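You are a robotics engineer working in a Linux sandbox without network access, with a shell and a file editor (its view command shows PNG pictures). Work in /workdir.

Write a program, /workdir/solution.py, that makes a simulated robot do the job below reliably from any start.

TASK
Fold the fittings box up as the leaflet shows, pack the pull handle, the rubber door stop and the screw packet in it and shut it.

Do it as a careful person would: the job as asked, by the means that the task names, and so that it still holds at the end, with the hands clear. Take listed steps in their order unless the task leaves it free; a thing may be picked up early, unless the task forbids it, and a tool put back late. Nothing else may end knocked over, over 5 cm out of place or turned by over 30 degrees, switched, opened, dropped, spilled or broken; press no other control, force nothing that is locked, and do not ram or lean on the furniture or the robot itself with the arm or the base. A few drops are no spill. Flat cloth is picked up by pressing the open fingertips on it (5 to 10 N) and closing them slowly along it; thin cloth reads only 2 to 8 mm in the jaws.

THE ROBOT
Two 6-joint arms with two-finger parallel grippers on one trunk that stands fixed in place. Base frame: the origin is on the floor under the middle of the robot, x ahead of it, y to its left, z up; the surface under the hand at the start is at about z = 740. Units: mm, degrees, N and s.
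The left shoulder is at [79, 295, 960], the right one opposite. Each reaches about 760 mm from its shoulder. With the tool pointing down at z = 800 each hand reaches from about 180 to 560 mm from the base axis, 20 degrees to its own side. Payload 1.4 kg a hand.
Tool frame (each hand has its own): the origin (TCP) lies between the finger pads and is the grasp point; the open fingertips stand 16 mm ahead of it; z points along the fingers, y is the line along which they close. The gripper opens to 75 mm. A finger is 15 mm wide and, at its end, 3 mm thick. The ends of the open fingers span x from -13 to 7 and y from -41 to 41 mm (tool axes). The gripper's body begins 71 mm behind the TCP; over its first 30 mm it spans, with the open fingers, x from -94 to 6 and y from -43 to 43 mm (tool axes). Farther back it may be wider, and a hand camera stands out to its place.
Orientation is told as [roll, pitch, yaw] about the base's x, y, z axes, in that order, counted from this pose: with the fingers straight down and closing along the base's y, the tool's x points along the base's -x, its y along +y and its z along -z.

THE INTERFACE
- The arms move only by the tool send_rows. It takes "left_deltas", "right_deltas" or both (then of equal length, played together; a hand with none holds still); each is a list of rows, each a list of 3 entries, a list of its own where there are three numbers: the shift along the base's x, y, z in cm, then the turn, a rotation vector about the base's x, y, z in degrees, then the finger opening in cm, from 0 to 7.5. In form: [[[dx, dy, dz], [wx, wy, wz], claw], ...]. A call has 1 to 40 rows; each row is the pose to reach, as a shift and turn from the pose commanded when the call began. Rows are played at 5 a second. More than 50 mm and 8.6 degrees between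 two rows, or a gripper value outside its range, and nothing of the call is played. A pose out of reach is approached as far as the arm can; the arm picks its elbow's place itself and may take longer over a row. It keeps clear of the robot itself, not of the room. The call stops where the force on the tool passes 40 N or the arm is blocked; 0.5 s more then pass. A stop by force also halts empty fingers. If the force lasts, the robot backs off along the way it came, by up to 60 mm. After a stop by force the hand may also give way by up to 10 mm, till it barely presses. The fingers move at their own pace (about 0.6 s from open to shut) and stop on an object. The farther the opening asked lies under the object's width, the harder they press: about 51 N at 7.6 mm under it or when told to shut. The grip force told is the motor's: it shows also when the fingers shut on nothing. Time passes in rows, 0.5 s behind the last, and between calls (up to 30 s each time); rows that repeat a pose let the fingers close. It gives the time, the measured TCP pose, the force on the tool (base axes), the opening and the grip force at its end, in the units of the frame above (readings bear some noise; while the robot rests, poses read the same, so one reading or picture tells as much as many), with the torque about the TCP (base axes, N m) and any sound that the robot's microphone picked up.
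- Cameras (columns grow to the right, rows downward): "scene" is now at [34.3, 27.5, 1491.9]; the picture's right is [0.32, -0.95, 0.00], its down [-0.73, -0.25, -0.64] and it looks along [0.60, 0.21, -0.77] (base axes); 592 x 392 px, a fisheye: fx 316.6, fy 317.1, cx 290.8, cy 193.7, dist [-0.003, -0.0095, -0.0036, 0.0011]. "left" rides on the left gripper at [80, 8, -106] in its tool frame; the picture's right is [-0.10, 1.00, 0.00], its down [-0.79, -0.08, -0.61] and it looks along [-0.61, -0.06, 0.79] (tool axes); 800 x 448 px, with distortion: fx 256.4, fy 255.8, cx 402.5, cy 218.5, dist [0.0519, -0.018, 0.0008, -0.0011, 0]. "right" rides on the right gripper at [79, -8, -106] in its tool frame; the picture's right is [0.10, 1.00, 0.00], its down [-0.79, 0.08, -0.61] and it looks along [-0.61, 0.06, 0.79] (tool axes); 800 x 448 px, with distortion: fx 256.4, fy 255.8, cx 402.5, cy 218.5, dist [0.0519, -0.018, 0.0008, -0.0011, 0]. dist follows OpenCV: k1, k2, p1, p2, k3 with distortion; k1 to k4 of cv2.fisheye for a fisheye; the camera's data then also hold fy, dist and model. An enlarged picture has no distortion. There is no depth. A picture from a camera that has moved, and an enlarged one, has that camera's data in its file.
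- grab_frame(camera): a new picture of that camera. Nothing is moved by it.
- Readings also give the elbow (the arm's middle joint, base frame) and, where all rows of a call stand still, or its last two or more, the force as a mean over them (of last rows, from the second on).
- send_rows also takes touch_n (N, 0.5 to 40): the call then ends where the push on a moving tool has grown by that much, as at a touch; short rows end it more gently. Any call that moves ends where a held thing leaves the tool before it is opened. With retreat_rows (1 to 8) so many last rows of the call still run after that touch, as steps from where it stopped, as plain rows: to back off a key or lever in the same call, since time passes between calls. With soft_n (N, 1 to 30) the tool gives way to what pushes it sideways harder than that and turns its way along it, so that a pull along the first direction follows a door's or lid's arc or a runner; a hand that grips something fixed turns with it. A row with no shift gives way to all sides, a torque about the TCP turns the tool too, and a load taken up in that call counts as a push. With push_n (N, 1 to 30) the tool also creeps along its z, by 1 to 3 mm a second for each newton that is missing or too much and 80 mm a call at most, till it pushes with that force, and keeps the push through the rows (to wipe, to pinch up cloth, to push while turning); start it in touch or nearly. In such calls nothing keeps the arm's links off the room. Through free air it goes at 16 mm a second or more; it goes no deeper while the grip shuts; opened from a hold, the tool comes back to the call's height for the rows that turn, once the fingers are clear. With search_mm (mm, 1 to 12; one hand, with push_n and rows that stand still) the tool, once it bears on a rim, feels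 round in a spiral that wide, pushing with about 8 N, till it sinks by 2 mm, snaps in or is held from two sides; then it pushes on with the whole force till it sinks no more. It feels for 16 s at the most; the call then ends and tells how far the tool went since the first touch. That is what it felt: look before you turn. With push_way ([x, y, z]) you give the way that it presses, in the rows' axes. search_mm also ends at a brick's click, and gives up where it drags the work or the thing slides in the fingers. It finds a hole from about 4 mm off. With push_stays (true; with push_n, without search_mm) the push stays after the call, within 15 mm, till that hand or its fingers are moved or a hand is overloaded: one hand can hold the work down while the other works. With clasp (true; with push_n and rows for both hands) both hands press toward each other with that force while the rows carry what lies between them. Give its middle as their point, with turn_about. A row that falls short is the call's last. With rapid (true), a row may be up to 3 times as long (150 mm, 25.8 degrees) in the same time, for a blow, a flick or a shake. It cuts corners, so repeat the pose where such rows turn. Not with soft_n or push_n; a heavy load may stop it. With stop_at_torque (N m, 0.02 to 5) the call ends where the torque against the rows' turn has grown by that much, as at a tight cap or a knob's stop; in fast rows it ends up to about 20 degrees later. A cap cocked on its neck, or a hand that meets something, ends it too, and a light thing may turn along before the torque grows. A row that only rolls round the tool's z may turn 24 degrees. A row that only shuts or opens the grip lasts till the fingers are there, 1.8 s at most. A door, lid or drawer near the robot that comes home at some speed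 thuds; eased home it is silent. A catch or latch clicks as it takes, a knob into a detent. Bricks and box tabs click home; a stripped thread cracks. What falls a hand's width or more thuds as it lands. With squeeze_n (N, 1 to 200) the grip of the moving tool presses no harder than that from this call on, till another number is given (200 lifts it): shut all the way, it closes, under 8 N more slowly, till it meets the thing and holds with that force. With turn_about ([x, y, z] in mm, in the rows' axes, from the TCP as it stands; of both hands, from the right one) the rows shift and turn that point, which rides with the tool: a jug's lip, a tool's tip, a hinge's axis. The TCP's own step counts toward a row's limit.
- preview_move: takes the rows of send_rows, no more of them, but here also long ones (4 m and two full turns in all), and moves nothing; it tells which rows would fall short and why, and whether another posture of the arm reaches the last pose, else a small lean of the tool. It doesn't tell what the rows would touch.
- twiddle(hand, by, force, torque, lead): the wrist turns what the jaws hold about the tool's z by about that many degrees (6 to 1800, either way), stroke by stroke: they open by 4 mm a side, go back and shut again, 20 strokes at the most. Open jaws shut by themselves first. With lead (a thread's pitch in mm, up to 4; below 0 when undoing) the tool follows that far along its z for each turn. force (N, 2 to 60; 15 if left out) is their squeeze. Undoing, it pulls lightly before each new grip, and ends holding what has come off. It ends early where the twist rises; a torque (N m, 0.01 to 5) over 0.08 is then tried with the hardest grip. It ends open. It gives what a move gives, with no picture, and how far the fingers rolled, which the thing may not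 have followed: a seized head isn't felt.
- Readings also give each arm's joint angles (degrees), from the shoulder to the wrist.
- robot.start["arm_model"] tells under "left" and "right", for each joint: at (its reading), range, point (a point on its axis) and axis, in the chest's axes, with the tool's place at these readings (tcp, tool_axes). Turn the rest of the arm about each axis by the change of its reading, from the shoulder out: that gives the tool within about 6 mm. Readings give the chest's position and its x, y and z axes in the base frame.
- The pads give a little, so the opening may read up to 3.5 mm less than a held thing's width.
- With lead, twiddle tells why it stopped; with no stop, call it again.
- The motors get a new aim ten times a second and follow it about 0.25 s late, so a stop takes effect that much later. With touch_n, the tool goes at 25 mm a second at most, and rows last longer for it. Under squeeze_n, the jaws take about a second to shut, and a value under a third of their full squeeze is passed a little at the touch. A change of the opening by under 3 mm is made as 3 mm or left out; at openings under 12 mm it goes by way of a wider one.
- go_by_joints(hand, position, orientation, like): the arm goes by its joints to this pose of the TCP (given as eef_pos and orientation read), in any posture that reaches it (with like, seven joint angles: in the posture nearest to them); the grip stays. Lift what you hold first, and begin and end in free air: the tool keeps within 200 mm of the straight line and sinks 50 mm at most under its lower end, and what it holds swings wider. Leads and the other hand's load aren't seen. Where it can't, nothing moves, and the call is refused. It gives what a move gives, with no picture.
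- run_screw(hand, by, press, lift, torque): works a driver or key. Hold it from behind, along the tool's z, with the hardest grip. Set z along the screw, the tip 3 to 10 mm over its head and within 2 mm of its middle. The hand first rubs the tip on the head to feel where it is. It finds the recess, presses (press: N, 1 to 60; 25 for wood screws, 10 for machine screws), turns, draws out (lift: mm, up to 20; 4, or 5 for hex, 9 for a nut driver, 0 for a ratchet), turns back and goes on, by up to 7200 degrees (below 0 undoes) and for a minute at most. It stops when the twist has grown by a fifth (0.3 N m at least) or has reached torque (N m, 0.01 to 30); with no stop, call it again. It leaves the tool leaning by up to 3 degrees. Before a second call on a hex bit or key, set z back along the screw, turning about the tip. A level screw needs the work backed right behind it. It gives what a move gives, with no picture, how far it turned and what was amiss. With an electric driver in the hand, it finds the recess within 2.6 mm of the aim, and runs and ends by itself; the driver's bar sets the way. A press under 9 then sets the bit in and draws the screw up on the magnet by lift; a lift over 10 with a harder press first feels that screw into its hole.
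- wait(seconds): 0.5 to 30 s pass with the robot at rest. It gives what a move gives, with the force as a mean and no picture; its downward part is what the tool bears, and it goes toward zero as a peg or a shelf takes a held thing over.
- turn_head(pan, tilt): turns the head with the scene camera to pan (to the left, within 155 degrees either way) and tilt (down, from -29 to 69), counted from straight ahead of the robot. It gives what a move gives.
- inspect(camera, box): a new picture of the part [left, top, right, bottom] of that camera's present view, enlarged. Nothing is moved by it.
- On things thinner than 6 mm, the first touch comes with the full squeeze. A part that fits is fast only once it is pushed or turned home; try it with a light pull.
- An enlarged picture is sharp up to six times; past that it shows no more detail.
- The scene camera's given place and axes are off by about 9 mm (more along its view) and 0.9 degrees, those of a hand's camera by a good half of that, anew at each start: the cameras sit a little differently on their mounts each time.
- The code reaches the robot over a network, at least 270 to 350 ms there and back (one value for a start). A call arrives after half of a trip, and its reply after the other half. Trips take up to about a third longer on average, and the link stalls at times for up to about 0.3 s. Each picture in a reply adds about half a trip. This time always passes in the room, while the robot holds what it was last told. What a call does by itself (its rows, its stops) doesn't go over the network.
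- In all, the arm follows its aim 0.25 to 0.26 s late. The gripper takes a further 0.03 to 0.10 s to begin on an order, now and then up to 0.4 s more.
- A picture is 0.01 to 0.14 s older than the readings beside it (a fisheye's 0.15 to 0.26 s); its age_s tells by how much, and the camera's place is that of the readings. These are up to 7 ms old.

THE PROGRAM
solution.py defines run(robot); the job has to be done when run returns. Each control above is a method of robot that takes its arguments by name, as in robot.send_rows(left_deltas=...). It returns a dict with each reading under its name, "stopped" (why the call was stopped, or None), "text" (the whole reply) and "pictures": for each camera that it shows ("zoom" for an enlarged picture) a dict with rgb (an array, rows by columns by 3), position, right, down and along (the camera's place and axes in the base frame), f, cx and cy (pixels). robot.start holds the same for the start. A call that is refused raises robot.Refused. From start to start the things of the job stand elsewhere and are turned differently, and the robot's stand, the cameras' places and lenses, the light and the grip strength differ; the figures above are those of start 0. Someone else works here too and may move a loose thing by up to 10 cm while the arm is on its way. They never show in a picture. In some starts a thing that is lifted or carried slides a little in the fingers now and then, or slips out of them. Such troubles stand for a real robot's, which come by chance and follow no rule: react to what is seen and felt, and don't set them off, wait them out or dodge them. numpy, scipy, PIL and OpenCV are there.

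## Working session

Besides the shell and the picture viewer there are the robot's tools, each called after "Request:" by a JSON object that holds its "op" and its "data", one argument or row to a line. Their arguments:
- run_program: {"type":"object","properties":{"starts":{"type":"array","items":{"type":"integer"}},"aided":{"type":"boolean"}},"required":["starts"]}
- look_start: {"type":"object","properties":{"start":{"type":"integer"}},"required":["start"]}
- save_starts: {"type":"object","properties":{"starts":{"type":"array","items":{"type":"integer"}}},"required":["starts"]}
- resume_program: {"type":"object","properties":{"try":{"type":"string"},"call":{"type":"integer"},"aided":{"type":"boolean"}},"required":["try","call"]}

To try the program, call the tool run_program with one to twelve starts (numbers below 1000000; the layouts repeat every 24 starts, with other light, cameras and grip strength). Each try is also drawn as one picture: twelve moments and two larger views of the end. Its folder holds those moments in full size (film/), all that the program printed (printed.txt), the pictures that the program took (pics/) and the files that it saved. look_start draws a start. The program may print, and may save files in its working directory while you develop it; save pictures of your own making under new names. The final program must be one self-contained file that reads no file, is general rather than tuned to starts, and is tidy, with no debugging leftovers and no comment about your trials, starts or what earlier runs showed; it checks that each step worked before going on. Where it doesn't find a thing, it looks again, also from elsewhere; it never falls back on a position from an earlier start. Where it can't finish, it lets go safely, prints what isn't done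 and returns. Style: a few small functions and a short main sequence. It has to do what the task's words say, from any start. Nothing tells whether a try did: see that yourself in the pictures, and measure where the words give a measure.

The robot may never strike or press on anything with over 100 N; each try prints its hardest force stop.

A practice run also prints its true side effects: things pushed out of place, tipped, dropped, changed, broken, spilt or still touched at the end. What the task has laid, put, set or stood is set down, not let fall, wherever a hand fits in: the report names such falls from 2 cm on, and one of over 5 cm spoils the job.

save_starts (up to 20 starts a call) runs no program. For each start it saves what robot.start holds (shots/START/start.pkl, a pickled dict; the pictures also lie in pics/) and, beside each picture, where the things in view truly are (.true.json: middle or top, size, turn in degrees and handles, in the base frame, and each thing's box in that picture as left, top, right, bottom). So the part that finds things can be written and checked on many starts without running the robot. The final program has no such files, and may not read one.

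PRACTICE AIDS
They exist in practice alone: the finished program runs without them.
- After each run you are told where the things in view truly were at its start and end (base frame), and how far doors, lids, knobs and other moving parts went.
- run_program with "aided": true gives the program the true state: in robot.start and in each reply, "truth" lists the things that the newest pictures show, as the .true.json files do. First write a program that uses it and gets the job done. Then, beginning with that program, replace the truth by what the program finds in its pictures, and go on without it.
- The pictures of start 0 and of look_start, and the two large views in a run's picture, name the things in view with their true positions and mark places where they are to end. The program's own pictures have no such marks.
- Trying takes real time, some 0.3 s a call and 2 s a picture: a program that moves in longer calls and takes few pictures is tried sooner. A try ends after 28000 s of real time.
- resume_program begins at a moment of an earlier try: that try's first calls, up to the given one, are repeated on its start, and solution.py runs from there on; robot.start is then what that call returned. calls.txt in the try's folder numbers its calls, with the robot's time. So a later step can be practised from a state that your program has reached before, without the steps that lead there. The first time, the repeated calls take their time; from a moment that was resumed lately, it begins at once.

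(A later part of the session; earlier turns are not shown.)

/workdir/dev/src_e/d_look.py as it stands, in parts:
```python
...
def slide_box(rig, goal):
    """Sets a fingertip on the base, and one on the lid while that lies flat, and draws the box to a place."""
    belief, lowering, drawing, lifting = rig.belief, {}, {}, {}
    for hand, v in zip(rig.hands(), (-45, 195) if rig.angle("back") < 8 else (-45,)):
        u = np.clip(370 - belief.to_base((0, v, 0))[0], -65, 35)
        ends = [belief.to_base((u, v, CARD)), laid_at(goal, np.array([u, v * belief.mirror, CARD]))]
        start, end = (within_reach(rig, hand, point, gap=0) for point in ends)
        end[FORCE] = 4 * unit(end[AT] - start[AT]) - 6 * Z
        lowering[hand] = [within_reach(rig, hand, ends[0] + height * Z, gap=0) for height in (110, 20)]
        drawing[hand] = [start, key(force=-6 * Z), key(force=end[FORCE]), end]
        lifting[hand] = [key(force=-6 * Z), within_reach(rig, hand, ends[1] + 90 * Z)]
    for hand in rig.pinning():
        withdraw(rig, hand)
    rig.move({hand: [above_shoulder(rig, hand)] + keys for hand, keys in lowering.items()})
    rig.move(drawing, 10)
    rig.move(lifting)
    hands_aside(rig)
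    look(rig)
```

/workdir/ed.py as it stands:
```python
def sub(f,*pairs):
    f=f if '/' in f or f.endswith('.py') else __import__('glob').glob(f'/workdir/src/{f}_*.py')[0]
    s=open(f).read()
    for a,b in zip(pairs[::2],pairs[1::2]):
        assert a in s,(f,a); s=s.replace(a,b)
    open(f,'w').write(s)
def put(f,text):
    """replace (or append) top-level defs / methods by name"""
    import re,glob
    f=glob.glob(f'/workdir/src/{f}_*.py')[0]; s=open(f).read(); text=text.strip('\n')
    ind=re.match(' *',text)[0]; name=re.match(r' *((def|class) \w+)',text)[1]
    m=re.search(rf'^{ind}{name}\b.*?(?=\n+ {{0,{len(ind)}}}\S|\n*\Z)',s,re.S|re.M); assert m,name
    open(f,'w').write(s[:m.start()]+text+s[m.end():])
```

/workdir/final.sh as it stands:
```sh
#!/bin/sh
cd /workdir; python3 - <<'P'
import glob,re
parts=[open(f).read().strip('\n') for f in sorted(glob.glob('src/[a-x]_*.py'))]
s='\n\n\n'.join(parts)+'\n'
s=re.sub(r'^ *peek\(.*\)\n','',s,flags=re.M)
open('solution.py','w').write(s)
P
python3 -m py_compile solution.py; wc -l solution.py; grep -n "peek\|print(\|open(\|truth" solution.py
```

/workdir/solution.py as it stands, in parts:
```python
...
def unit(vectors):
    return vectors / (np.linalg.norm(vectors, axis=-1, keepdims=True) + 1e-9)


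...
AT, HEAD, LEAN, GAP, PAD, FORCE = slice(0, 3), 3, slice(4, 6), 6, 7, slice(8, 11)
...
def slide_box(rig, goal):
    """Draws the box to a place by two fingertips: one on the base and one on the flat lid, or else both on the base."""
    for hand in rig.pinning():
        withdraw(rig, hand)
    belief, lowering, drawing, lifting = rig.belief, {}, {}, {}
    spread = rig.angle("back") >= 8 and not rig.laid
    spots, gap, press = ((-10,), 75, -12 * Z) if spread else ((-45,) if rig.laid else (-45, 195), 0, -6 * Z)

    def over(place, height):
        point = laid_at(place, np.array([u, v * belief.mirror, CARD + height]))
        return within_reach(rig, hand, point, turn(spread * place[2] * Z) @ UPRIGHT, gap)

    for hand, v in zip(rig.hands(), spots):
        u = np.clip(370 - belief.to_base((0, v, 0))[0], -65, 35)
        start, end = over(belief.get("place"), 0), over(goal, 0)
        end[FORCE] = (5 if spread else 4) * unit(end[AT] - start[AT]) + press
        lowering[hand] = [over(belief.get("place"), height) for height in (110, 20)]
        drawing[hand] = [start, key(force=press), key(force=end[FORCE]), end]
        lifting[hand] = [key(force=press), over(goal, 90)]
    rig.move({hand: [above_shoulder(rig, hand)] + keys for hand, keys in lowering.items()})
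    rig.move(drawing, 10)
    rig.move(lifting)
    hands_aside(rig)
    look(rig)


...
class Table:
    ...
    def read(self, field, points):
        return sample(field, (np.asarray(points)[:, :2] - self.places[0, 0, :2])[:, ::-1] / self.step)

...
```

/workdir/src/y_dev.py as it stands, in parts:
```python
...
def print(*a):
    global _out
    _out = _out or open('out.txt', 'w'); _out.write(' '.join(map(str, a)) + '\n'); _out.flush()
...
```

Request:
{"op": "resume_program", "data": {
  "try": "102_start290",
  "call": 204,
  "aided": true
}}

```text
start 290: the program ran to its end; ended at 842 s after 99 calls; force stops 0; side effects: none; picture: runs/103_start290/film.png
truly, at the start (base frame, mm): fittings box middle [345.0, 123.0, 741.0], turned 153.0 degrees; pull handle middle [246.0, 372.0, 750.0], turned 102.0 degrees; fittings box inside top [344.0, 121.0, 743.0], turned 153.0 degrees; rubber door stop middle [517.0, 322.0, 750.0], turned 25.0 degrees; screw packet middle [452.0, -214.0, 750.0], turned -142.0 degrees; fittings box back wall middle [298.0, 33.0, 741.0], turned to -0.0 degrees (shut 90.0, open 0.0); fittings box lid middle [254.0, -52.0, 741.0], turned to 0.0 degrees (shut 90.0, open 0.0); fittings box right lid wing middle [150.0, -2.0, 741.0], turned to 0.0 degrees (shut 90.0, open 0.0); fittings box right back ear middle [186.0, 91.0, 741.0], turned to 0.0 degrees (shut 90.0, open 0.0); fittings box left lid wing middle [356.0, -108.0, 741.0], turned to 0.0 degrees (shut 90.0, open 0.0); fittings box left back ear middle [410.0, -24.0, 741.0], turned to 0.0 degrees (shut 90.0, open 0.0); fittings box lid flap middle [212.0, -134.0, 741.0], turned to 0.0 degrees (shut 90.0, open 0.0); fittings box right side middle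 [232.0, 181.0, 741.0], turned to 0.0 degrees (shut 90.0, open 0.0); fittings box right front ear middle [279.0, 272.0, 741.0], turned to -0.0 degrees (shut 90.0, open 0.0); fittings box left side middle [457.0, 65.0, 741.0], turned to 0.0 degrees (shut 90.0, open 0.0); fittings box wall top middle [404.0, 238.0, 741.0], turned to -0.0 degrees (shut 90.0, open 0.0)
truly, at the end (base frame, mm): fittings box middle [389.0, 81.0, 741.0], turned 178.0 degrees; pull handle middle [246.0, 372.0, 750.0], turned 102.0 degrees; fittings box inside top [389.0, 80.0, 743.0], turned 178.0 degrees; rubber door stop middle [517.0, 322.0, 750.0], turned 25.0 degrees; screw packet middle [399.0, -297.0, 750.0], turned -180.0 degrees; fittings box lid flap middle [381.0, -150.0, 875.0], turned to 51.3 degrees (shut 90.0, open 0.0); fittings box wall top middle [391.0, 155.0, 791.0], turned to 88.0 degrees (shut 90.0, open 0.0); fittings box front wall middle [392.0, 158.0, 766.0], turned to 89.4 degrees (shut 90.0, open 0.0); fittings box inner wall middle [391.0, 151.0, 767.0], turned to 91.1 degrees (shut 90.0, open 0.0); fittings box lid middle [383.0, -93.0, 812.0], turned to 2.7 degrees (shut 90.0, open 0.0); fittings box right front ear middle [319.0, 157.0, 766.0], turned to 89.6 degrees (shut 90.0, open 0.0); fittings box left front ear middle [464.0, 152.0, 766.0], turned to 89.6 degrees (shut 90.0, open 0.0); fittings box left lid wing middle [481.0, -87.0, 829.0], turned to 88.0 degrees (shut 90.0, open 0.0); fittings box right lid wing middle [286.0, -81.0, 829.0], turned to 88.8 degrees (shut 90.0, open 0.0); fittings box right side middle [287.0, 85.0, 766.0], turned to 89.1 degrees (shut 90.0, open 0.0); fittings box left side middle [491.0, 78.0, 766.0], turned to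 89.1 degrees (shut 90.0, open 0.0)
truly, parts that move: fittings box back wall turns from 90 (shut) to 0 (open) degrees: -0 at the start, -0 to 90.5 on the way, 34.2 at the end; fittings box lid turns from 90 (shut) to 0 (open) degrees: 0 at the start, -0.1 to 17.1 on the way, 2.7 at the end; fittings box right lid wing turns from 90 (shut) to 0 (open) degrees: 0 at the start, 0 to 166.9 on the way, 88.8 at the end; fittings box right back ear turns from 90 (shut) to 0 (open) degrees: 0 at the start, -3.5 to 164.3 on the way, 87.4 at the end; fittings box left lid wing turns from 90 (shut) to 0 (open) degrees: 0 at the start, -1.3 to 165.8 on the way, 88 at the end; fittings box left back ear turns from 90 (shut) to 0 (open) degrees: 0 at the start, -4 to 164.2 on the way, 88.2 at the end; fittings box lid flap turns from 90 (shut) to 0 (open) degrees: 0 at the start, 0 to 102.1 on the way, 51.3 at the end; fittings box right side turns from 90 (shut) to 0 (open) degrees: 0 at the start, 0 to 136.4 on the way, 89.1 at the end
```

```bash
cd /workdir; d=$(ls runs | tail -1); echo $d; grep -E "^(   T|NOTE|CLOSE|CHECK|CLIP|FAIL)|-12 F|181 181| 142 3" runs/$d/out.txt | sed -E 's/ f=0 0 0//; s/ err .*//' | cut -c1-190; tail -5 runs/$d/printed.txt
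```

```text
103_start290
   T 207 front=89 top=88 inner=91 fs=89 ffe=90 fbe=89 ns=89 nfe=90 nbe=88 x=389 y=90 | saw  fit 1.00
   T 214 flap=23 
   T 218 flap=48 
219 r at=-30 181 181 o=179 10 12 d=3 2 1 f=0 1 2 F=2 -4 3 g=2
   T 220 back=43 lid=17 flap=41 
   T 224 back=15 flap=24 | saw back=21(15) lid=-3 fit 1.00
   T 227 back=54 lid=11 
   T 229 back=90 lid=13 nbe=90 
   T 232 back=38 nbe=88 | saw back=39 lid=3 fit 1.00
CHECKPOINT raise_back 233 t=636
235 l at=-65 -8 3 o=179 0 0 d=7 -1 1 f=-4 0 -12 F=-7 0 -9 g=74
   T 238 x=367 y=88 | saw  fit 1.00
240 l at=-31 -8 3 o=180 0 0 d=5 -1 1 f=-4 0 -12 F=-7 0 -8 g=75
   T 243 x=350 | saw  fit 0.99
245 l at=-15 142 3 o=180 0 28 d=-2 -5 -2 f=0 0 -22 F=2 6 -27 g=0
   T 246 back=32 lid=2 y=74 tilt=34 | saw base=34 fit 1.00
   T 260 fw=88 | saw fw=88 fit 0.96
266 l at=51 -9 3 o=181 0 0 d=-12 -2 0 f=4 0 -12 F=10 2 -14 g=75
   T 269 x=374 y=87 tilt=0 | saw  fit 0.99
271 l at=13 -10 3 o=180 0 0 d=-10 -1 0 f=4 0 -12 F=9 2 -13 g=75
   T 274 x=387 | saw  fit 0.99
276 l at=-15 142 3 o=180 0 28 d=0 -3 0 f=0 0 -22 F=3 4 -27 g=0
   T 277 y=73 tilt=34 | saw base=34 fit 1.00
   T 292 nw=89 | saw nw=88 fit 1.00
   T 298 flap=51 | saw flap=50 fit 0.99
   T 303 x=389 y=81 yaw=-2 tilt=0 | saw back=36 lid=0 fit 0.98
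CHECKPOINT fold_wings_and_flap 303 t=841
```

```bash
cd /workdir && cat > e.py <<'E'
from ed import *
sub('d','end[FORCE] = 4 * unit(','end[FORCE] = (5 if spread else 4) * unit(')
E
python3 e.py; python3 - <<'E'
import re,glob
for f in glob.glob('src/[a-x]_*.py'):
    s=open(f).read(); t=re.sub(r'\n{4,}','\n\n\n',s)
    if t!=s: open(f,'w').write(t); print(f)
E
./final.sh; python3 -m pyflakes solution.py 2>&1 | head; ls runs | sed 's/.*start//' | sort -nu | tail -8 | tr '\n' ' '; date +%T
```

```text
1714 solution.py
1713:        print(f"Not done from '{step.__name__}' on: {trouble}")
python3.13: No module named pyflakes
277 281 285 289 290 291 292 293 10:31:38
```

Request:
{"op": "run_program", "data": {
  "starts": [312,313,314,315,316,317,318,319,320,321,322,323]
}}

```text
start 312: the program ran to its end; ended at 543 s after 186 calls; force stops 0; side effects: none; picture: runs/104_start312/film.png
truly, at the start (base frame, mm): fittings box middle [345.0, -37.0, 741.0], turned 20.0 degrees; pull handle middle [533.0, 265.0, 750.0], turned -34.0 degrees; fittings box inside top [344.0, -36.0, 743.0], turned 20.0 degrees; rubber door stop middle [571.0, 407.0, 750.0], turned -9.0 degrees; screw packet middle [680.0, -237.0, 750.0], turned -61.0 degrees; hanger screw middle [370.0, 553.0, 762.0], turned 0.0 degrees; hanger screw middle [370.0, 578.0, 762.0], turned 0.0 degrees; electric cross screwdriver middle [484.0, 520.0, 899.0], turned -90.0 degrees; hanger screw middle [370.0, 528.0, 762.0], turned 0.0 degrees; hanger screw middle [370.0, 503.0, 762.0], turned 0.0 degrees; screw block middle [370.0, 540.0, 750.0], turned -90.0 degrees; way bar (green end pushed in: it drives in; red: o middle [479.0, 520.0, 848.0], slid to 5.0 (shut -5.0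, open 5.0); fittings box front wall middle [380.0, -132.0, 741.0], turned to -0.0 degrees (shut 90.0, open 0.0); hub cap middle [300.0, 655.0, 745.0], turned 0.0 degrees; fittings box left side middle [226.0, -81.0, 741.0], turned to 0.0 degrees (shut 90.0, open 0.0); fittings box wall top middle [389.0, -159.0, 741.0], turned to -0.0 degrees (shut 90.0, open 0.0)
truly, at the end (base frame, mm): fittings box middle [396.0, -89.0, 742.0], turned 2.0 degrees; pull handle middle [494.0, 342.0, 750.0], turned -34.0 degrees; fittings box inside top [396.0, -87.0, 743.0], turned 2.0 degrees; rubber door stop middle [571.0, 407.0, 750.0], turned -9.0 degrees; screw packet middle [492.0, -317.0, 750.0], turned 0.0 degrees; electric cross screwdriver middle [484.0, 520.0, 899.0], turned -90.0 degrees; screw block middle [370.0, 540.0, 750.0], turned -90.0 degrees; tool block middle [485.0, 520.0, 775.0], turned -90.0 degrees; fittings box left front ear middle [273.0, -195.0, 742.0], turned to 0.0 degrees (shut 90.0, open 0.0); fittings box inner wall middle [401.0, -246.0, 742.0], turned to -0.0 degrees (shut 90.0, open 0.0); fittings box wall top middle [400.0, -218.0, 742.0], turned to -0.0 degrees (shut 90.0, open 0.0); nylon wheel middle [300.0, 780.0, 745.0], turned -90.0 degrees; fittings box lid flap middle [387.0, 200.0, 742.0], turned to 0.2 degrees (shut 90.0, open 0.0); fittings box front wall middle [399.0, -190.0, 742.0], turned to 0.0 degrees (shut 90.0, open 0.0)
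truly, parts that move: way bar (green end pushed in: it drives in; red: o slides from -5 (shut) to 5 (open) mm: 5 at the start, 5 to 5 on the way, 5 at the end; fittings box front wall turns from 90 (shut) to 0 (open) degrees: -0 at the start, -0 to 0.1 on the way, 0 at the end; fittings box left side turns from 90 (shut) to 0 (open) degrees: 0 at the start, 0 to 0 on the way, 0 at the end; fittings box wall top turns from 90 (shut) to 0 (open) degrees: -0 at the start, -0 to -0 on the way, -0 at the end; electric cross screwdriver shaft turns from 0 (shut) to 360 (open) degrees: -0 at the start, -0 to -0 on the way, -0 at the end; fittings box lid flap turns from 90 (shut) to 0 (open) degrees: 0 at the start, 0 to 0.2 on the way, 0.2 at the end; fittings box left front ear turns from 90 (shut) to 0 (open) degrees: -0 at the start, -0 to -0 on the way, 0 at the end; fittings box lid turns from 90 (shut) to 0 (open) degrees: -0 at the start, -0 to -0 on the way, -0 at the end
Not done from 'fold_sides' on: a panel's edge could not be lifted

start 313: the program ran to its end; ended at 1056 s after 369 calls; force stops 0; side effects: none; picture: runs/104_start313/film.png
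truly, at the start (base frame, mm): fittings box middle [489.0, -105.0, 741.0], turned 2.0 degrees; pull handle middle [587.0, 306.0, 750.0], turned -35.0 degrees; fittings box inside top [489.0, -104.0, 743.0], turned 2.0 degrees; rubber door stop middle [446.0, 262.0, 750.0], turned -62.0 degrees; screw packet middle [679.0, -95.0, 750.0], turned 38.0 degrees; fittings box left side middle [363.0, -110.0, 741.0], turned to 0.0 degrees (shut 90.0, open 0.0); fittings box left back ear middle [360.0, -9.0, 741.0], turned to 0.0 degrees (shut 90.0, open 0.0); fittings box left front ear middle [367.0, -212.0, 741.0], turned to -0.0 degrees (shut 90.0, open 0.0); fittings box left lid wing middle [367.0, 91.0, 741.0], turned to 0.0 degrees (shut 90.0, open 0.0); fittings box back wall middle [486.0, -4.0, 741.0], turned to -0.0 degrees (shut 90.0, open 0.0); fittings box front wall middle [493.0, -207.0, 741.0], turned to -0.0 degrees (shut 90.0, open 0.0); fittings box wall top middle [494.0, -235.0, 741.0], turned to -0.0 degrees (shut 90.0, open 0.0); fittings box lid middle [482.0, 92.0, 741.0], turned to 0.0 degrees (shut 90.0, open 0.0); fittings box lid flap middle [479.0, 183.0, 741.0], turned to 0.0 degrees (shut 90.0, open 0.0); fittings box inner wall middle [495.0, -262.0, 741.0], turned to -0.0 degrees (shut 90.0, open 0.0); fittings box right side middle [615.0, -101.0, 741.0], turned to 0.0 degrees (shut 90.0, open 0.0)
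truly, at the end (base frame, mm): fittings box middle [394.0, -91.0, 741.0], turned 0.0 degrees; rubber door stop middle [336.0, -102.0, 753.0], turned -64.0 degrees; hanger screw middle [470.0, 478.0, 762.0], turned 0.0 degrees; hanger screw middle [470.0, 453.0, 762.0], turned 0.0 degrees; hanger screw middle [470.0, 503.0, 762.0], turned 0.0 degrees; hanger screw middle [470.0, 528.0, 762.0], turned 0.0 degrees; screw block middle [470.0, 490.0, 750.0], turned -90.0 degrees; electric cross screwdriver middle [584.0, 470.0, 899.0], turned -90.0 degrees; way bar (green end pushed in: it drives in; red: o middle [579.0, 470.0, 848.0], slid to 5.0 (shut -5.0, open 5.0); nylon wheel middle [400.0, 730.0, 745.0], turned -90.0 degrees; fittings box wall top middle [394.0, -165.0, 791.0], turned to 86.9 degrees (shut 90.0, open 0.0); electric cross screwdriver shaft middle [585.0, 470.0, 795.0], turned to -0.0 degrees (shut 0.0, open 360.0); fittings box front wall middle [394.0, -168.0, 766.0], turned to 89.4 degrees (shut 90.0, open 0.0); tool block middle [585.0, 470.0, 775.0], turned -90.0 degrees; fittings box inner wall middle [394.0, -161.0, 767.0], turned to 92.3 degrees (shut 90.0, open 0.0); fittings box lid flap middle [394.0, -156.0, 764.0], turned to 84.6 degrees (shut 90.0, open 0.0)
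truly, parts that move: fittings box left side turns from 90 (shut) to 0 (open) degrees: 0 at the start, 0 to 140.4 on the way, 89.7 at the end; fittings box left back ear turns from 90 (shut) to 0 (open) degrees: 0 at the start, -11.9 to 165.1 on the way, 89.6 at the end; fittings box left front ear turns from 90 (shut) to 0 (open) degrees: -0 at the start, -12 to 139.3 on the way, 89.6 at the end; fittings box left lid wing turns from 90 (shut) to 0 (open) degrees: 0 at the start, 0 to 168.2 on the way, 89.3 at the end; fittings box back wall turns from 90 (shut) to 0 (open) degrees: -0 at the start, -0 to 90.6 on the way, 87.6 at the end; fittings box front wall turns from 90 (shut) to 0 (open) degrees: -0 at the start, -0.1 to 90.6 on the way, 89.4 at the end; fittings box wall top turns from 90 (shut) to 0 (open) degrees: -0 at the start, -0 to 87 on the way, 86.9 at the end; fittings box lid turns from 90 (shut) to 0 (open) degrees: 0 at the start, -0.3 to 95 on the way, 95 at the end

start 314: the program ran to its end; ended at 686 s after 247 calls; force stops 0; side effects: none; picture: runs/104_start314/film.png
truly, at the start (base frame, mm): fittings box middle [345.0, 123.0, 741.0], turned 153.0 degrees; pull handle middle [246.0, 372.0, 750.0], turned 102.0 degrees; fittings box inside top [344.0, 121.0, 743.0], turned 153.0 degrees; rubber door stop middle [517.0, 322.0, 750.0], turned 25.0 degrees; screw packet middle [452.0, -214.0, 750.0], turned -142.0 degrees; fittings box lid middle [254.0, -52.0, 741.0], turned to 0.0 degrees (shut 90.0, open 0.0); fittings box back wall middle [298.0, 33.0, 741.0], turned to -0.0 degrees (shut 90.0, open 0.0); fittings box left lid wing middle [356.0, -108.0, 741.0], turned to 0.0 degrees (shut 90.0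, open 0.0); fittings box lid flap middle [212.0, -134.0, 741.0], turned to 0.0 degrees (shut 90.0, open 0.0); fittings box right lid wing middle [150.0, -2.0, 741.0], turned to 0.0 degrees (shut 90.0, open 0.0); fittings box left back ear middle [410.0, -24.0, 741.0], turned to 0.0 degrees (shut 90.0, open 0.0); fittings box right back ear middle [186.0, 91.0, 741.0], turned to 0.0 degrees (shut 90.0, open 0.0); fittings box right front ear middle [279.0, 272.0, 741.0], turned to -0.0 degrees (shut 90.0, open 0.0); fittings box left side middle [457.0, 65.0, 741.0], turned to 0.0 degrees (shut 90.0, open 0.0); fittings box right side middle [232.0, 181.0, 741.0], turned to 0.0 degrees (shut 90.0, open 0.0); fittings box front wall middle [391.0, 213.0, 741.0], turned to -0.0 degrees (shut 90.0, open 0.0)
truly, at the end (base frame, mm): fittings box middle [392.0, 108.0, 742.0], turned 179.0 degrees; pull handle middle [246.0, 372.0, 750.0], turned 102.0 degrees; fittings box inside top [392.0, 107.0, 743.0], turned 179.0 degrees; rubber door stop middle [517.0, 322.0, 750.0], turned 25.0 degrees; screw packet middle [389.0, -297.0, 750.0], turned -180.0 degrees; electric cross screwdriver middle [434.0, 570.0, 899.0], turned -90.0 degrees; screw block middle [320.0, 590.0, 750.0], turned -90.0 degrees; tool block middle [435.0, 570.0, 775.0], turned -90.0 degrees; hub cap middle [250.0, 705.0, 745.0], turned 0.0 degrees; fittings box wall top middle [394.0, 216.0, 784.0], turned to 30.6 degrees (shut 90.0, open 0.0); fittings box right front ear middle [318.0, 187.0, 769.0], turned to 82.9 degrees (shut 90.0, open 0.0); fittings box inner wall middle [394.0, 194.0, 797.0], turned to 71.7 degrees (shut 90.0, open 0.0); fittings box front wall middle [394.0, 200.0, 761.0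], turned to 51.9 degrees (shut 90.0, open 0.0); fittings box lid flap middle [386.0, -180.0, 742.0], turned to 0.2 degrees (shut 90.0, open 0.0); fittings box right side middle [288.0, 110.0, 766.0], turned to 84.3 degrees (shut 90.0, open 0.0); fittings box left front ear middle [469.0, 184.0, 769.0], turned to 81.8 degrees (shut 90.0, open 0.0)
truly, parts that move: fittings box lid turns from 90 (shut) to 0 (open) degrees: 0 at the start, -0.3 to 0 on the way, -0.3 at the end; fittings box back wall turns from 90 (shut) to 0 (open) degrees: -0 at the start, -0 to 0.7 on the way, 0.2 at the end; fittings box left lid wing turns from 90 (shut) to 0 (open) degrees: 0 at the start, 0 to 0.1 on the way, 0.1 at the end; fittings box lid flap turns from 90 (shut) to 0 (open) degrees: 0 at the start, 0 to 0.2 on the way, 0.2 at the end; fittings box right lid wing turns from 90 (shut) to 0 (open) degrees: 0 at the start, 0 to 0.1 on the way, 0 at the end; fittings box left back ear turns from 90 (shut) to 0 (open) degrees: 0 at the start, -12 to 165.6 on the way, 89.5 at the end; fittings box right back ear turns from 90 (shut) to 0 (open) degrees: 0 at the start, -18.4 to 163.7 on the way, 87.8 at the end; fittings box right front ear turns from 90 (shut) to 0 (open) degrees: -0 at the start, -18.4 to 140.8 on the way, 82.9 at the end
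Not done from 'fold_front' on: the front wall's tabs are not in their slots

start 315: the program ran to its end; ended at 1188 s after 410 calls; force stops 0; side effects: none; picture: runs/104_start315/film.png
truly, at the start (base frame, mm): fittings box middle [422.0, -105.0, 741.0], turned -169.0 degrees; pull handle middle [515.0, 173.0, 750.0], turned -90.0 degrees; fittings box inside top [422.0, -107.0, 743.0], turned -169.0 degrees; rubber door stop middle [348.0, 220.0, 750.0], turned -158.0 degrees; screw packet middle [745.0, -393.0, 750.0], turned 98.0 degrees; fittings box inner wall middle [391.0, 49.0, 741.0], turned to 0.0 degrees (shut 90.0, open 0.0); fittings box wall top middle [396.0, 22.0, 741.0], turned to -0.0 degrees (shut 90.0, open 0.0); fittings box front wall middle [402.0, -6.0, 741.0], turned to -0.0 degrees (shut 90.0, open 0.0); fittings box right front ear middle [278.0, -29.0, 741.0], turned to -0.0 degrees (shut 90.0, open 0.0); fittings box right side middle [298.0, -130.0, 741.0], turned to 0.0 degrees (shut 90.0, open 0.0); fittings box right back ear middle [318.0, -228.0, 741.0], turned to 0.0 degrees (shut 90.0, open 0.0); fittings box left front ear middle [525.0, 20.0, 741.0], turned to -0.0 degrees (shut 90.0, open 0.0); fittings box back wall middle [442.0, -204.0, 741.0], turned to -0.0 degrees (shut 90.0, open 0.0); fittings box right lid wing middle [348.0, -324.0, 741.0], turned to 0.0 degrees (shut 90.0, open 0.0); fittings box lid middle [461.0, -298.0, 741.0], turned to 0.0 degrees (shut 90.0, open 0.0); fittings box left side middle [545.0, -80.0, 741.0], turned to 0.0 degrees (shut 90.0, open 0.0)
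truly, at the end (base frame, mm): fittings box middle [396.0, 77.0, 741.0], turned 180.0 degrees; pull handle middle [392.0, 38.0, 753.0], turned 0.0 degrees; rubber door stop middle [337.0, 92.0, 753.0], turned -142.0 degrees; screw packet middle [423.0, 92.0, 753.0], turned 0.0 degrees; hub cap middle [400.0, 605.0, 745.0], turned 0.0 degrees; hanger screw middle [470.0, 478.0, 762.0], turned 0.0 degrees; hanger screw middle [470.0, 453.0, 762.0], turned 0.0 degrees; hanger screw middle [470.0, 503.0, 762.0], turned 0.0 degrees; hanger screw middle [470.0, 528.0, 762.0], turned 0.0 degrees; screw block middle [470.0, 490.0, 750.0], turned -90.0 degrees; hub cap middle [400.0, 660.0, 745.0], turned 0.0 degrees; electric cross screwdriver middle [584.0, 470.0, 899.0], turned -90.0 degrees; way bar (green end pushed in: it drives in; red: o middle [579.0, 470.0, 848.0], slid to 5.0 (shut -5.0, open 5.0); fittings box wall top middle [397.0, 150.0, 791.0], turned to 88.8 degrees (shut 90.0, open 0.0); electric cross screwdriver shaft middle [585.0, 470.0, 795.0], turned to -0.0 degrees (shut 0.0, open 360.0); fittings box front wall middle [397.0, 154.0, 766.0], turned to 89.4 degrees (shut 90.0, open 0.0)
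truly, parts that move: fittings box inner wall turns from 90 (shut) to 0 (open) degrees: 0 at the start, -0.1 to 107.9 on the way, 90.4 at the end; fittings box wall top turns from 90 (shut) to 0 (open) degrees: -0 at the start, -0 to 88.8 on the way, 88.8 at the end; fittings box front wall turns from 90 (shut) to 0 (open) degrees: -0 at the start, -0.1 to 90.5 on the way, 89.4 at the end; fittings box right front ear turns from 90 (shut) to 0 (open) degrees: -0 at the start, -7.7 to 140.5 on the way, 89.6 at the end; fittings box right side turns from 90 (shut) to 0 (open) degrees: 0 at the start, 0 to 138.5 on the way, 89.7 at the end; fittings box right back ear turns from 90 (shut) to 0 (open) degrees: 0 at the start, -7.7 to 163.4 on the way, 89.5 at the end; fittings box left front ear turns from 90 (shut) to 0 (open) degrees: -0 at the start, -1.7 to 139.6 on the way, 89.6 at the end; fittings box back wall turns from 90 (shut) to 0 (open) degrees: -0 at the start, -0 to 90.6 on the way, 87.6 at the end

start 316: the program ran to its end; ended at 1010 s after 355 calls; force stops 0; side effects: none; picture: runs/104_start316/film.png
truly, at the start (base frame, mm): fittings box middle [369.0, 29.0, 741.0], turned 156.0 degrees; pull handle middle [519.0, 348.0, 750.0], turned -47.0 degrees; fittings box inside top [368.0, 28.0, 743.0], turned 156.0 degrees; rubber door stop middle [329.0, 322.0, 750.0], turned -165.0 degrees; screw packet middle [448.0, -376.0, 750.0], turned -45.0 degrees; fittings box back wall middle [327.0, -63.0, 741.0], turned to -0.0 degrees (shut 90.0, open 0.0); fittings box right back ear middle [213.0, -11.0, 741.0], turned to 0.0 degrees (shut 90.0, open 0.0); fittings box lid middle [288.0, -151.0, 741.0], turned to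 0.0 degrees (shut 90.0, open 0.0); fittings box right lid wing middle [181.0, -106.0, 741.0], turned to 0.0 degrees (shut 90.0, open 0.0); electric cross screwdriver middle [484.0, 470.0, 899.0], turned -90.0 degrees; hanger screw middle [370.0, 503.0, 762.0], turned 0.0 degrees; hanger screw middle [370.0, 478.0, 762.0], turned 0.0 degrees; hanger screw middle [370.0, 528.0, 762.0], turned 0.0 degrees; hanger screw middle [370.0, 453.0, 762.0], turned 0.0 degrees; fittings box right side middle [254.0, 81.0, 741.0], turned to 0.0 degrees (shut 90.0, open 0.0); hub cap middle [300.0, 605.0, 745.0], turned 0.0 degrees
truly, at the end (base frame, mm): fittings box middle [390.0, 83.0, 741.0], turned 177.0 degrees; pull handle middle [382.0, 47.0, 753.0], turned -2.0 degrees; rubber door stop middle [328.0, 105.0, 753.0], turned 178.0 degrees; hanger screw middle [370.0, 478.0, 762.0], turned 0.0 degrees; electric cross screwdriver middle [484.0, 470.0, 899.0], turned -90.0 degrees; hanger screw middle [370.0, 503.0, 762.0], turned 0.0 degrees; hanger screw middle [370.0, 528.0, 762.0], turned 0.0 degrees; screw block middle [370.0, 490.0, 750.0], turned -90.0 degrees; hub cap middle [300.0, 605.0, 745.0], turned 0.0 degrees; hub cap middle [300.0, 660.0, 745.0], turned 0.0 degrees; tool block middle [485.0, 470.0, 775.0], turned -90.0 degrees; nylon wheel middle [300.0, 730.0, 745.0], turned -90.0 degrees; fittings box right front ear middle [322.0, 160.0, 766.0], turned to 89.6 degrees (shut 90.0, open 0.0); fittings box wall top middle [394.0, 156.0, 791.0], turned to 86.9 degrees (shut 90.0, open 0.0); fittings box front wall middle [395.0, 159.0, 766.0], turned to 89.4 degrees (shut 90.0, open 0.0); fittings box inner wall middle [394.0, 152.0, 767.0], turned to 92.3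 degrees (shut 90.0, open 0.0)
truly, parts that move: fittings box back wall turns from 90 (shut) to 0 (open) degrees: -0 at the start, -0 to 90.5 on the way, 87.6 at the end; fittings box right back ear turns from 90 (shut) to 0 (open) degrees: 0 at the start, -17.9 to 163.3 on the way, 89.5 at the end; fittings box lid turns from 90 (shut) to 0 (open) degrees: 0 at the start, -0.2 to 94.7 on the way, 94.7 at the end; fittings box right lid wing turns from 90 (shut) to 0 (open) degrees: 0 at the start, 0 to 166.9 on the way, 87.9 at the end; fittings box right side turns from 90 (shut) to 0 (open) degrees: 0 at the start, 0 to 142.7 on the way, 89.6 at the end; way bar (green end pushed in: it drives in; red: o slides from -5 (shut) to 5 (open) mm: 5 at the start, 5 to 5 on the way, 5 at the end; electric cross screwdriver shaft turns from 0 (shut) to 360 (open) degrees: -0 at the start, -0 to -0 on the way, -0 at the end; fittings box lid flap turns from 90 (shut) to 0 (open) degrees: 0 at the start, 0 to 92 on the way, 84.9 at the end

start 317: the program ran to its end; ended at 1098 s after 386 calls; force stops 0; side effects: none; picture: runs/104_start317/film.png
truly, at the start (base frame, mm): fittings box middle [455.0, -45.0, 741.0], turned -22.0 degrees; pull handle middle [651.0, 240.0, 750.0], turned 128.0 degrees; fittings box inside top [456.0, -44.0, 743.0], turned -22.0 degrees; rubber door stop middle [505.0, 334.0, 750.0], turned 179.0 degrees; screw packet middle [641.0, -370.0, 750.0], turned 121.0 degrees; fittings box left front ear middle [300.0, -92.0, 741.0], turned to -0.0 degrees (shut 90.0, open 0.0); fittings box left back ear middle [377.0, 96.0, 741.0], turned to 0.0 degrees (shut 90.0, open 0.0); fittings box left lid wing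 middle [424.0, 184.0, 741.0], turned to 0.0 degrees (shut 90.0, open 0.0); fittings box left side middle [338.0, 3.0, 741.0], turned to 0.0 degrees (shut 90.0, open 0.0); fittings box wall top middle [406.0, -165.0, 741.0], turned to -0.0 degrees (shut 90.0, open 0.0); fittings box front wall middle [417.0, -139.0, 741.0], turned to -0.0 degrees (shut 90.0, open 0.0); fittings box inner wall middle [396.0, -190.0, 741.0], turned to -0.0 degrees (shut 90.0, open 0.0); fittings box back wall middle [494.0, 48.0, 741.0], turned to -0.0 degrees (shut 90.0, open 0.0); fittings box lid middle [530.0, 137.0, 741.0], turned to 0.0 degrees (shut 90.0, open 0.0); fittings box lid flap middle [565.0, 222.0, 741.0], turned to 0.0 degrees (shut 90.0, open 0.0); fittings box right front ear middle [533.0, -188.0, 741.0], turned to -0.0 degrees (shut 90.0, open 0.0)
truly, at the end (base frame, mm): fittings box middle [386.0, -86.0, 741.0], turned 0.0 degrees; rubber door stop middle [328.0, -94.0, 753.0], turned -164.0 degrees; screw packet middle [404.0, -101.0, 753.0], turned -180.0 degrees; hanger screw middle [470.0, 478.0, 762.0], turned 0.0 degrees; hanger screw middle [470.0, 453.0, 762.0], turned 0.0 degrees; hanger screw middle [470.0, 503.0, 762.0], turned 0.0 degrees; screw block middle [470.0, 490.0, 750.0], turned -90.0 degrees; electric cross screwdriver middle [584.0, 470.0, 899.0], turned -90.0 degrees; way bar (green end pushed in: it drives in; red: o middle [579.0, 470.0, 848.0], slid to 5.0 (shut -5.0, open 5.0); nylon wheel middle [400.0, 730.0, 745.0], turned -90.0 degrees; fittings box wall top middle [386.0, -159.0, 791.0], turned to 88.1 degrees (shut 90.0, open 0.0); electric cross screwdriver shaft middle [585.0, 470.0, 795.0], turned to -0.0 degrees (shut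 0.0, open 360.0); fittings box front wall middle [386.0, -162.0, 766.0], turned to 89.4 degrees (shut 90.0, open 0.0); fittings box inner wall middle [386.0, -155.0, 767.0], turned to 91.0 degrees (shut 90.0, open 0.0); tool block middle [585.0, 470.0, 775.0], turned -90.0 degrees; fittings box lid flap middle [386.0, -151.0, 764.0], turned to 84.6 degrees (shut 90.0, open 0.0)
truly, parts that move: fittings box left front ear turns from 90 (shut) to 0 (open) degrees: -0 at the start, -16 to 140.3 on the way, 89.6 at the end; fittings box left back ear turns from 90 (shut) to 0 (open) degrees: 0 at the start, -15.9 to 169.3 on the way, 89.4 at the end; fittings box left lid wing turns from 90 (shut) to 0 (open) degrees: 0 at the start, 0 to 167.1 on the way, 88.8 at the end; fittings box left side turns from 90 (shut) to 0 (open) degrees: 0 at the start, 0 to 142.3 on the way, 89.8 at the end; fittings box wall top turns from 90 (shut) to 0 (open) degrees: -0 at the start, -0 to 97.5 on the way, 88.1 at the end; fittings box front wall turns from 90 (shut) to 0 (open) degrees: -0 at the start, -0.1 to 90.5 on the way, 89.4 at the end; fittings box inner wall turns from 90 (shut) to 0 (open) degrees: -0 at the start, -0.1 to 108.1 on the way, 91 at the end; fittings box back wall turns from 90 (shut) to 0 (open) degrees: -0 at the start, -0.1 to 90.6 on the way, 87.6 at the end

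start 318: the program ran to its end; ended at 1047 s after 384 calls; force stops 0; side effects: none; picture: runs/104_start318/film.png
truly, at the start (base frame, mm): fittings box middle [443.0, -149.0, 741.0], turned -4.0 degrees; pull handle middle [544.0, 216.0, 750.0], turned -77.0 degrees; fittings box inside top [443.0, -147.0, 743.0], turned -4.0 degrees; rubber door stop middle [256.0, 159.0, 750.0], turned -69.0 degrees; screw packet middle [472.0, -443.0, 750.0], turned -23.0 degrees; fittings box left lid wing middle [342.0, 59.0, 741.0], turned to 0.0 degrees (shut 90.0, open 0.0); fittings box left back ear middle [325.0, -40.0, 741.0], turned to 0.0 degrees (shut 90.0, open 0.0); fittings box lid middle [457.0, 48.0, 741.0], turned to 0.0 degrees (shut 90.0, open 0.0); fittings box lid flap middle [464.0, 139.0, 741.0], turned to 0.0 degrees (shut 90.0, open 0.0); fittings box left front ear middle [310.0, -242.0, 741.0], turned to -0.0 degrees (shut 90.0, open 0.0); fittings box back wall middle [450.0, -48.0, 741.0], turned to -0.0 degrees (shut 90.0, open 0.0); fittings box front wall middle [436.0, -250.0, 741.0], turned to -0.0 degrees (shut 90.0, open 0.0); fittings box wall top middle [434.0, -278.0, 741.0], turned to -0.0 degrees (shut 90.0, open 0.0); fittings box inner wall middle [432.0, -305.0, 741.0], turned to -0.0 degrees (shut 90.0, open 0.0); fittings box left side middle [317.0, -140.0, 741.0], turned to 0.0 degrees (shut 90.0, open 0.0); fittings box right lid wing middle [573.0, 43.0, 741.0], turned to 0.0 degrees (shut 90.0, open 0.0)
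truly, at the end (base frame, mm): fittings box middle [399.0, -106.0, 741.0], turned 0.0 degrees; rubber door stop middle [341.0, -115.0, 753.0], turned -8.0 degrees; electric cross screwdriver middle [484.0, 420.0, 899.0], turned -90.0 degrees; screw block middle [370.0, 440.0, 750.0], turned -90.0 degrees; hub cap middle [300.0, 610.0, 745.0], turned 0.0 degrees; nylon wheel middle [300.0, 680.0, 745.0], turned -90.0 degrees; tool block middle [485.0, 420.0, 775.0], turned -90.0 degrees; nylon wheel middle [300.0, 755.0, 745.0], turned -90.0 degrees; fittings box wall top middle [399.0, -180.0, 791.0], turned to 88.4 degrees (shut 90.0, open 0.0); fittings box front wall middle [399.0, -183.0, 766.0], turned to 89.4 degrees (shut 90.0, open 0.0); fittings box inner wall middle [399.0, -176.0, 767.0], turned to 90.8 degrees (shut 90.0, open 0.0); fittings box lid flap middle [399.0, -171.0, 764.0], turned to 84.9 degrees (shut 90.0, open 0.0); fittings box left side middle [297.0, -107.0, 766.0], turned to 89.6 degrees (shut 90.0, open 0.0); fittings box left lid wing middle [302.0, -102.0, 769.0], turned to 89.4 degrees (shut 90.0, open 0.0)
truly, parts that move: fittings box left lid wing turns from 90 (shut) to 0 (open) degrees: 0 at the start, 0 to 168.1 on the way, 89.4 at the end; fittings box left back ear turns from 90 (shut) to 0 (open) degrees: 0 at the start, -13.9 to 164.8 on the way, 89.4 at the end; fittings box lid turns from 90 (shut) to 0 (open) degrees: 0 at the start, -0.2 to 94.8 on the way, 94.8 at the end; fittings box lid flap turns from 90 (shut) to 0 (open) degrees: 0 at the start, 0 to 102.6 on the way, 84.9 at the end; fittings box left front ear turns from 90 (shut) to 0 (open) degrees: -0 at the start, -13.9 to 138.2 on the way, 89.6 at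 the end; fittings box back wall turns from 90 (shut) to 0 (open) degrees: -0 at the start, -0 to 90.5 on the way, 87.6 at the end; fittings box front wall turns from 90 (shut) to 0 (open) degrees: -0 at the start, -0.1 to 90.5 on the way, 89.4 at the end; fittings box wall top turns from 90 (shut) to 0 (open) degrees: -0 at the start, -0.3 to 94.9 on the way, 88.4 at the end

start 319: the program ran to its end; ended at 1295 s after 445 calls; force stops 0; side effects: none; picture: runs/104_start319/film.png
truly, at the start (base frame, mm): fittings box middle [442.0, -135.0, 741.0], turned 19.0 degrees; pull handle middle [642.0, 202.0, 750.0], turned 2.0 degrees; fittings box inside top [441.0, -134.0, 743.0], turned 19.0 degrees; rubber door stop middle [462.0, 342.0, 750.0], turned -117.0 degrees; screw packet middle [674.0, -352.0, 750.0], turned -164.0 degrees; fittings box left side middle [322.0, -176.0, 741.0], turned to 0.0 degrees (shut 90.0, open 0.0); fittings box left back ear middle [290.0, -81.0, 741.0], turned to 0.0 degrees (shut 90.0, open 0.0); fittings box left front ear middle [356.0, -273.0, 741.0], turned to -0.0 degrees (shut 90.0, open 0.0); hanger screw middle [470.0, 453.0, 762.0], turned 0.0 degrees; hanger screw middle [470.0, 478.0, 762.0], turned 0.0 degrees; hanger screw middle [470.0, 503.0, 762.0], turned 0.0 degrees; hanger screw middle [470.0, 528.0, 762.0], turned 0.0 degrees; screw block middle [470.0, 490.0, 750.0], turned -90.0 degrees; hub cap middle [400.0, 605.0, 745.0], turned 0.0 degrees; fittings box back wall middle [409.0, -40.0, 741.0], turned to -0.0 degrees (shut 90.0, open 0.0); electric cross screwdriver middle [584.0, 470.0, 899.0], turned -90.0 degrees
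truly, at the end (base frame, mm): fittings box middle [403.0, -131.0, 741.0], turned -4.0 degrees; pull handle middle [395.0, -80.0, 753.0], turned -1.0 degrees; fittings box inside top [403.0, -129.0, 743.0], turned -4.0 degrees; rubber door stop middle [342.0, -137.0, 753.0], turned -121.0 degrees; screw packet middle [419.0, -151.0, 753.0], turned 174.0 degrees; hanger screw middle [470.0, 478.0, 762.0], turned 0.0 degrees; hanger screw middle [470.0, 453.0, 762.0], turned 0.0 degrees; hanger screw middle [470.0, 503.0, 762.0], turned 0.0 degrees; hanger screw middle [470.0, 528.0, 762.0], turned 0.0 degrees; screw block middle [470.0, 490.0, 750.0], turned -90.0 degrees; electric cross screwdriver middle [584.0, 470.0, 899.0], turned -90.0 degrees; fittings box wall top middle [398.0, -204.0, 790.0], turned to 91.1 degrees (shut 90.0, open 0.0); way bar (green end pushed in: it drives in; red: o middle [579.0, 470.0, 848.0], slid to 5.0 (shut -5.0, open 5.0); fittings box front wall middle [397.0, -208.0, 766.0], turned to 89.4 degrees (shut 90.0, open 0.0); fittings box inner wall middle [398.0, -201.0, 766.0], turned to 88.1 degrees (shut 90.0, open 0.0); nylon wheel middle [400.0, 730.0, 745.0], turned -90.0 degrees
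truly, parts that move: fittings box left side turns from 90 (shut) to 0 (open) degrees: 0 at the start, 0 to 142.1 on the way, 89.4 at the end; fittings box left back ear turns from 90 (shut) to 0 (open) degrees: 0 at the start, -15.6 to 163.3 on the way, 87.9 at the end; fittings box left front ear turns from 90 (shut) to 0 (open) degrees: -0 at the start, -15.6 to 137.5 on the way, 89.6 at the end; fittings box back wall turns from 90 (shut) to 0 (open) degrees: -0 at the start, -0 to 90.5 on the way, 37.9 at the end; way bar (green end pushed in: it drives in; red: o slides from -5 (shut) to 5 (open) mm: 5 at the start, 5 to 5 on the way, 5 at the end; fittings box lid flap turns from 90 (shut) to 0 (open) degrees: 0 at the start, 0 to 110.3 on the way, 56.5 at the end; fittings box front wall turns from 90 (shut) to 0 (open) degrees: -0 at the start, -0.1 to 90.5 on the way, 89.4 at the end; fittings box wall top turns from 90 (shut) to 0 (open) degrees: -0 at the start, -0.2 to 92.3 on the way, 91.1 at the end
Not done from 'shut' on: the lid is not shut

start 320: the program ran to its end; ended at 1143 s after 412 calls; force stops 0; side effects: none; picture: runs/104_start320/film.png
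truly, at the start (base frame, mm): fittings box middle [398.0, -134.0, 741.0], turned -16.0 degrees; pull handle middle [604.0, 216.0, 750.0], turned 54.0 degrees; fittings box inside top [398.0, -132.0, 743.0], turned -16.0 degrees; rubber door stop middle [358.0, 370.0, 750.0], turned -144.0 degrees; screw packet middle [543.0, -359.0, 750.0], turned -170.0 degrees; electric cross screwdriver middle [534.0, 470.0, 899.0], turned -90.0 degrees; hanger screw middle [420.0, 503.0, 762.0], turned 0.0 degrees; hanger screw middle [420.0, 478.0, 762.0], turned 0.0 degrees; hanger screw middle [420.0, 528.0, 762.0], turned 0.0 degrees; hanger screw middle [420.0, 453.0, 762.0], turned 0.0 degrees; screw block middle [420.0, 490.0, 750.0], turned -90.0 degrees; way bar (green end pushed in: it drives in; red: o middle [529.0, 470.0, 848.0], slid to 5.0 (shut -5.0, open 5.0); hub cap middle [350.0, 605.0, 745.0], turned 0.0 degrees; fittings box left side middle [276.0, -99.0, 741.0], turned to 0.0 degrees (shut 90.0, open 0.0); electric cross screwdriver shaft middle [535.0, 470.0, 795.0], turned to -0.0 degrees (shut 0.0, open 360.0); fittings box left front ear middle [249.0, -198.0, 741.0], turned to -0.0 degrees (shut 90.0, open 0.0)
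truly, at the end (base frame, mm): fittings box middle [414.0, -189.0, 741.0], turned -1.0 degrees; pull handle middle [409.0, -138.0, 753.0], turned -1.0 degrees; fittings box inside top [414.0, -187.0, 743.0], turned -1.0 degrees; rubber door stop middle [352.0, -193.0, 753.0], turned -146.0 degrees; screw packet middle [429.0, -205.0, 753.0], turned 177.0 degrees; hanger screw middle [420.0, 478.0, 762.0], turned 0.0 degrees; hanger screw middle [420.0, 453.0, 762.0], turned 0.0 degrees; hanger screw middle [420.0, 503.0, 762.0], turned 0.0 degrees; hanger screw middle [420.0, 528.0, 762.0], turned 0.0 degrees; hub cap middle [350.0, 605.0, 745.0], turned 0.0 degrees; screw block middle [420.0, 490.0, 750.0], turned -90.0 degrees; electric cross screwdriver middle [534.0, 470.0, 899.0], turned -90.0 degrees; fittings box wall top middle [413.0, -263.0, 791.0], turned to 88.8 degrees (shut 90.0, open 0.0); fittings box front wall middle [413.0, -266.0, 766.0], turned to 89.4 degrees (shut 90.0, open 0.0); fittings box inner wall middle [413.0, -259.0, 767.0], turned to 90.3 degrees (shut 90.0, open 0.0); electric cross screwdriver shaft middle [535.0, 470.0, 795.0], turned to -0.0 degrees (shut 0.0, open 360.0)
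truly, parts that move: way bar (green end pushed in: it drives in; red: o slides from -5 (shut) to 5 (open) mm: 5 at the start, 5 to 5 on the way, 5 at the end; fittings box left side turns from 90 (shut) to 0 (open) degrees: 0 at the start, 0 to 142.6 on the way, 89.2 at the end; electric cross screwdriver shaft turns from 0 (shut) to 360 (open) degrees: -0 at the start, -0 to -0 on the way, -0 at the end; fittings box left front ear turns from 90 (shut) to 0 (open) degrees: -0 at the start, -17.6 to 140.2 on the way, 89.6 at the end; fittings box inner wall turns from 90 (shut) to 0 (open) degrees: -0 at the start, -3 to 109.1 on the way, 90.3 at the end; fittings box wall top turns from 90 (shut) to 0 (open) degrees: -0 at the start, -0.1 to 93.3 on the way, 88.8 at the end; fittings box front wall turns from 90 (shut) to 0 (open) degrees: -0 at the start, -0.1 to 90.6 on the way, 89.4 at the end; fittings box left lid wing turns from 90 (shut) to 0 (open) degrees: 0 at the start, 0 to 170 on the way, 86.5 at the end
Not done from 'shut' on: the box is not to be seen in the shape it should have

start 321: the program ran to its end; ended at 939 s after 334 calls; force stops 0; side effects: none; picture: runs/104_start321/film.png
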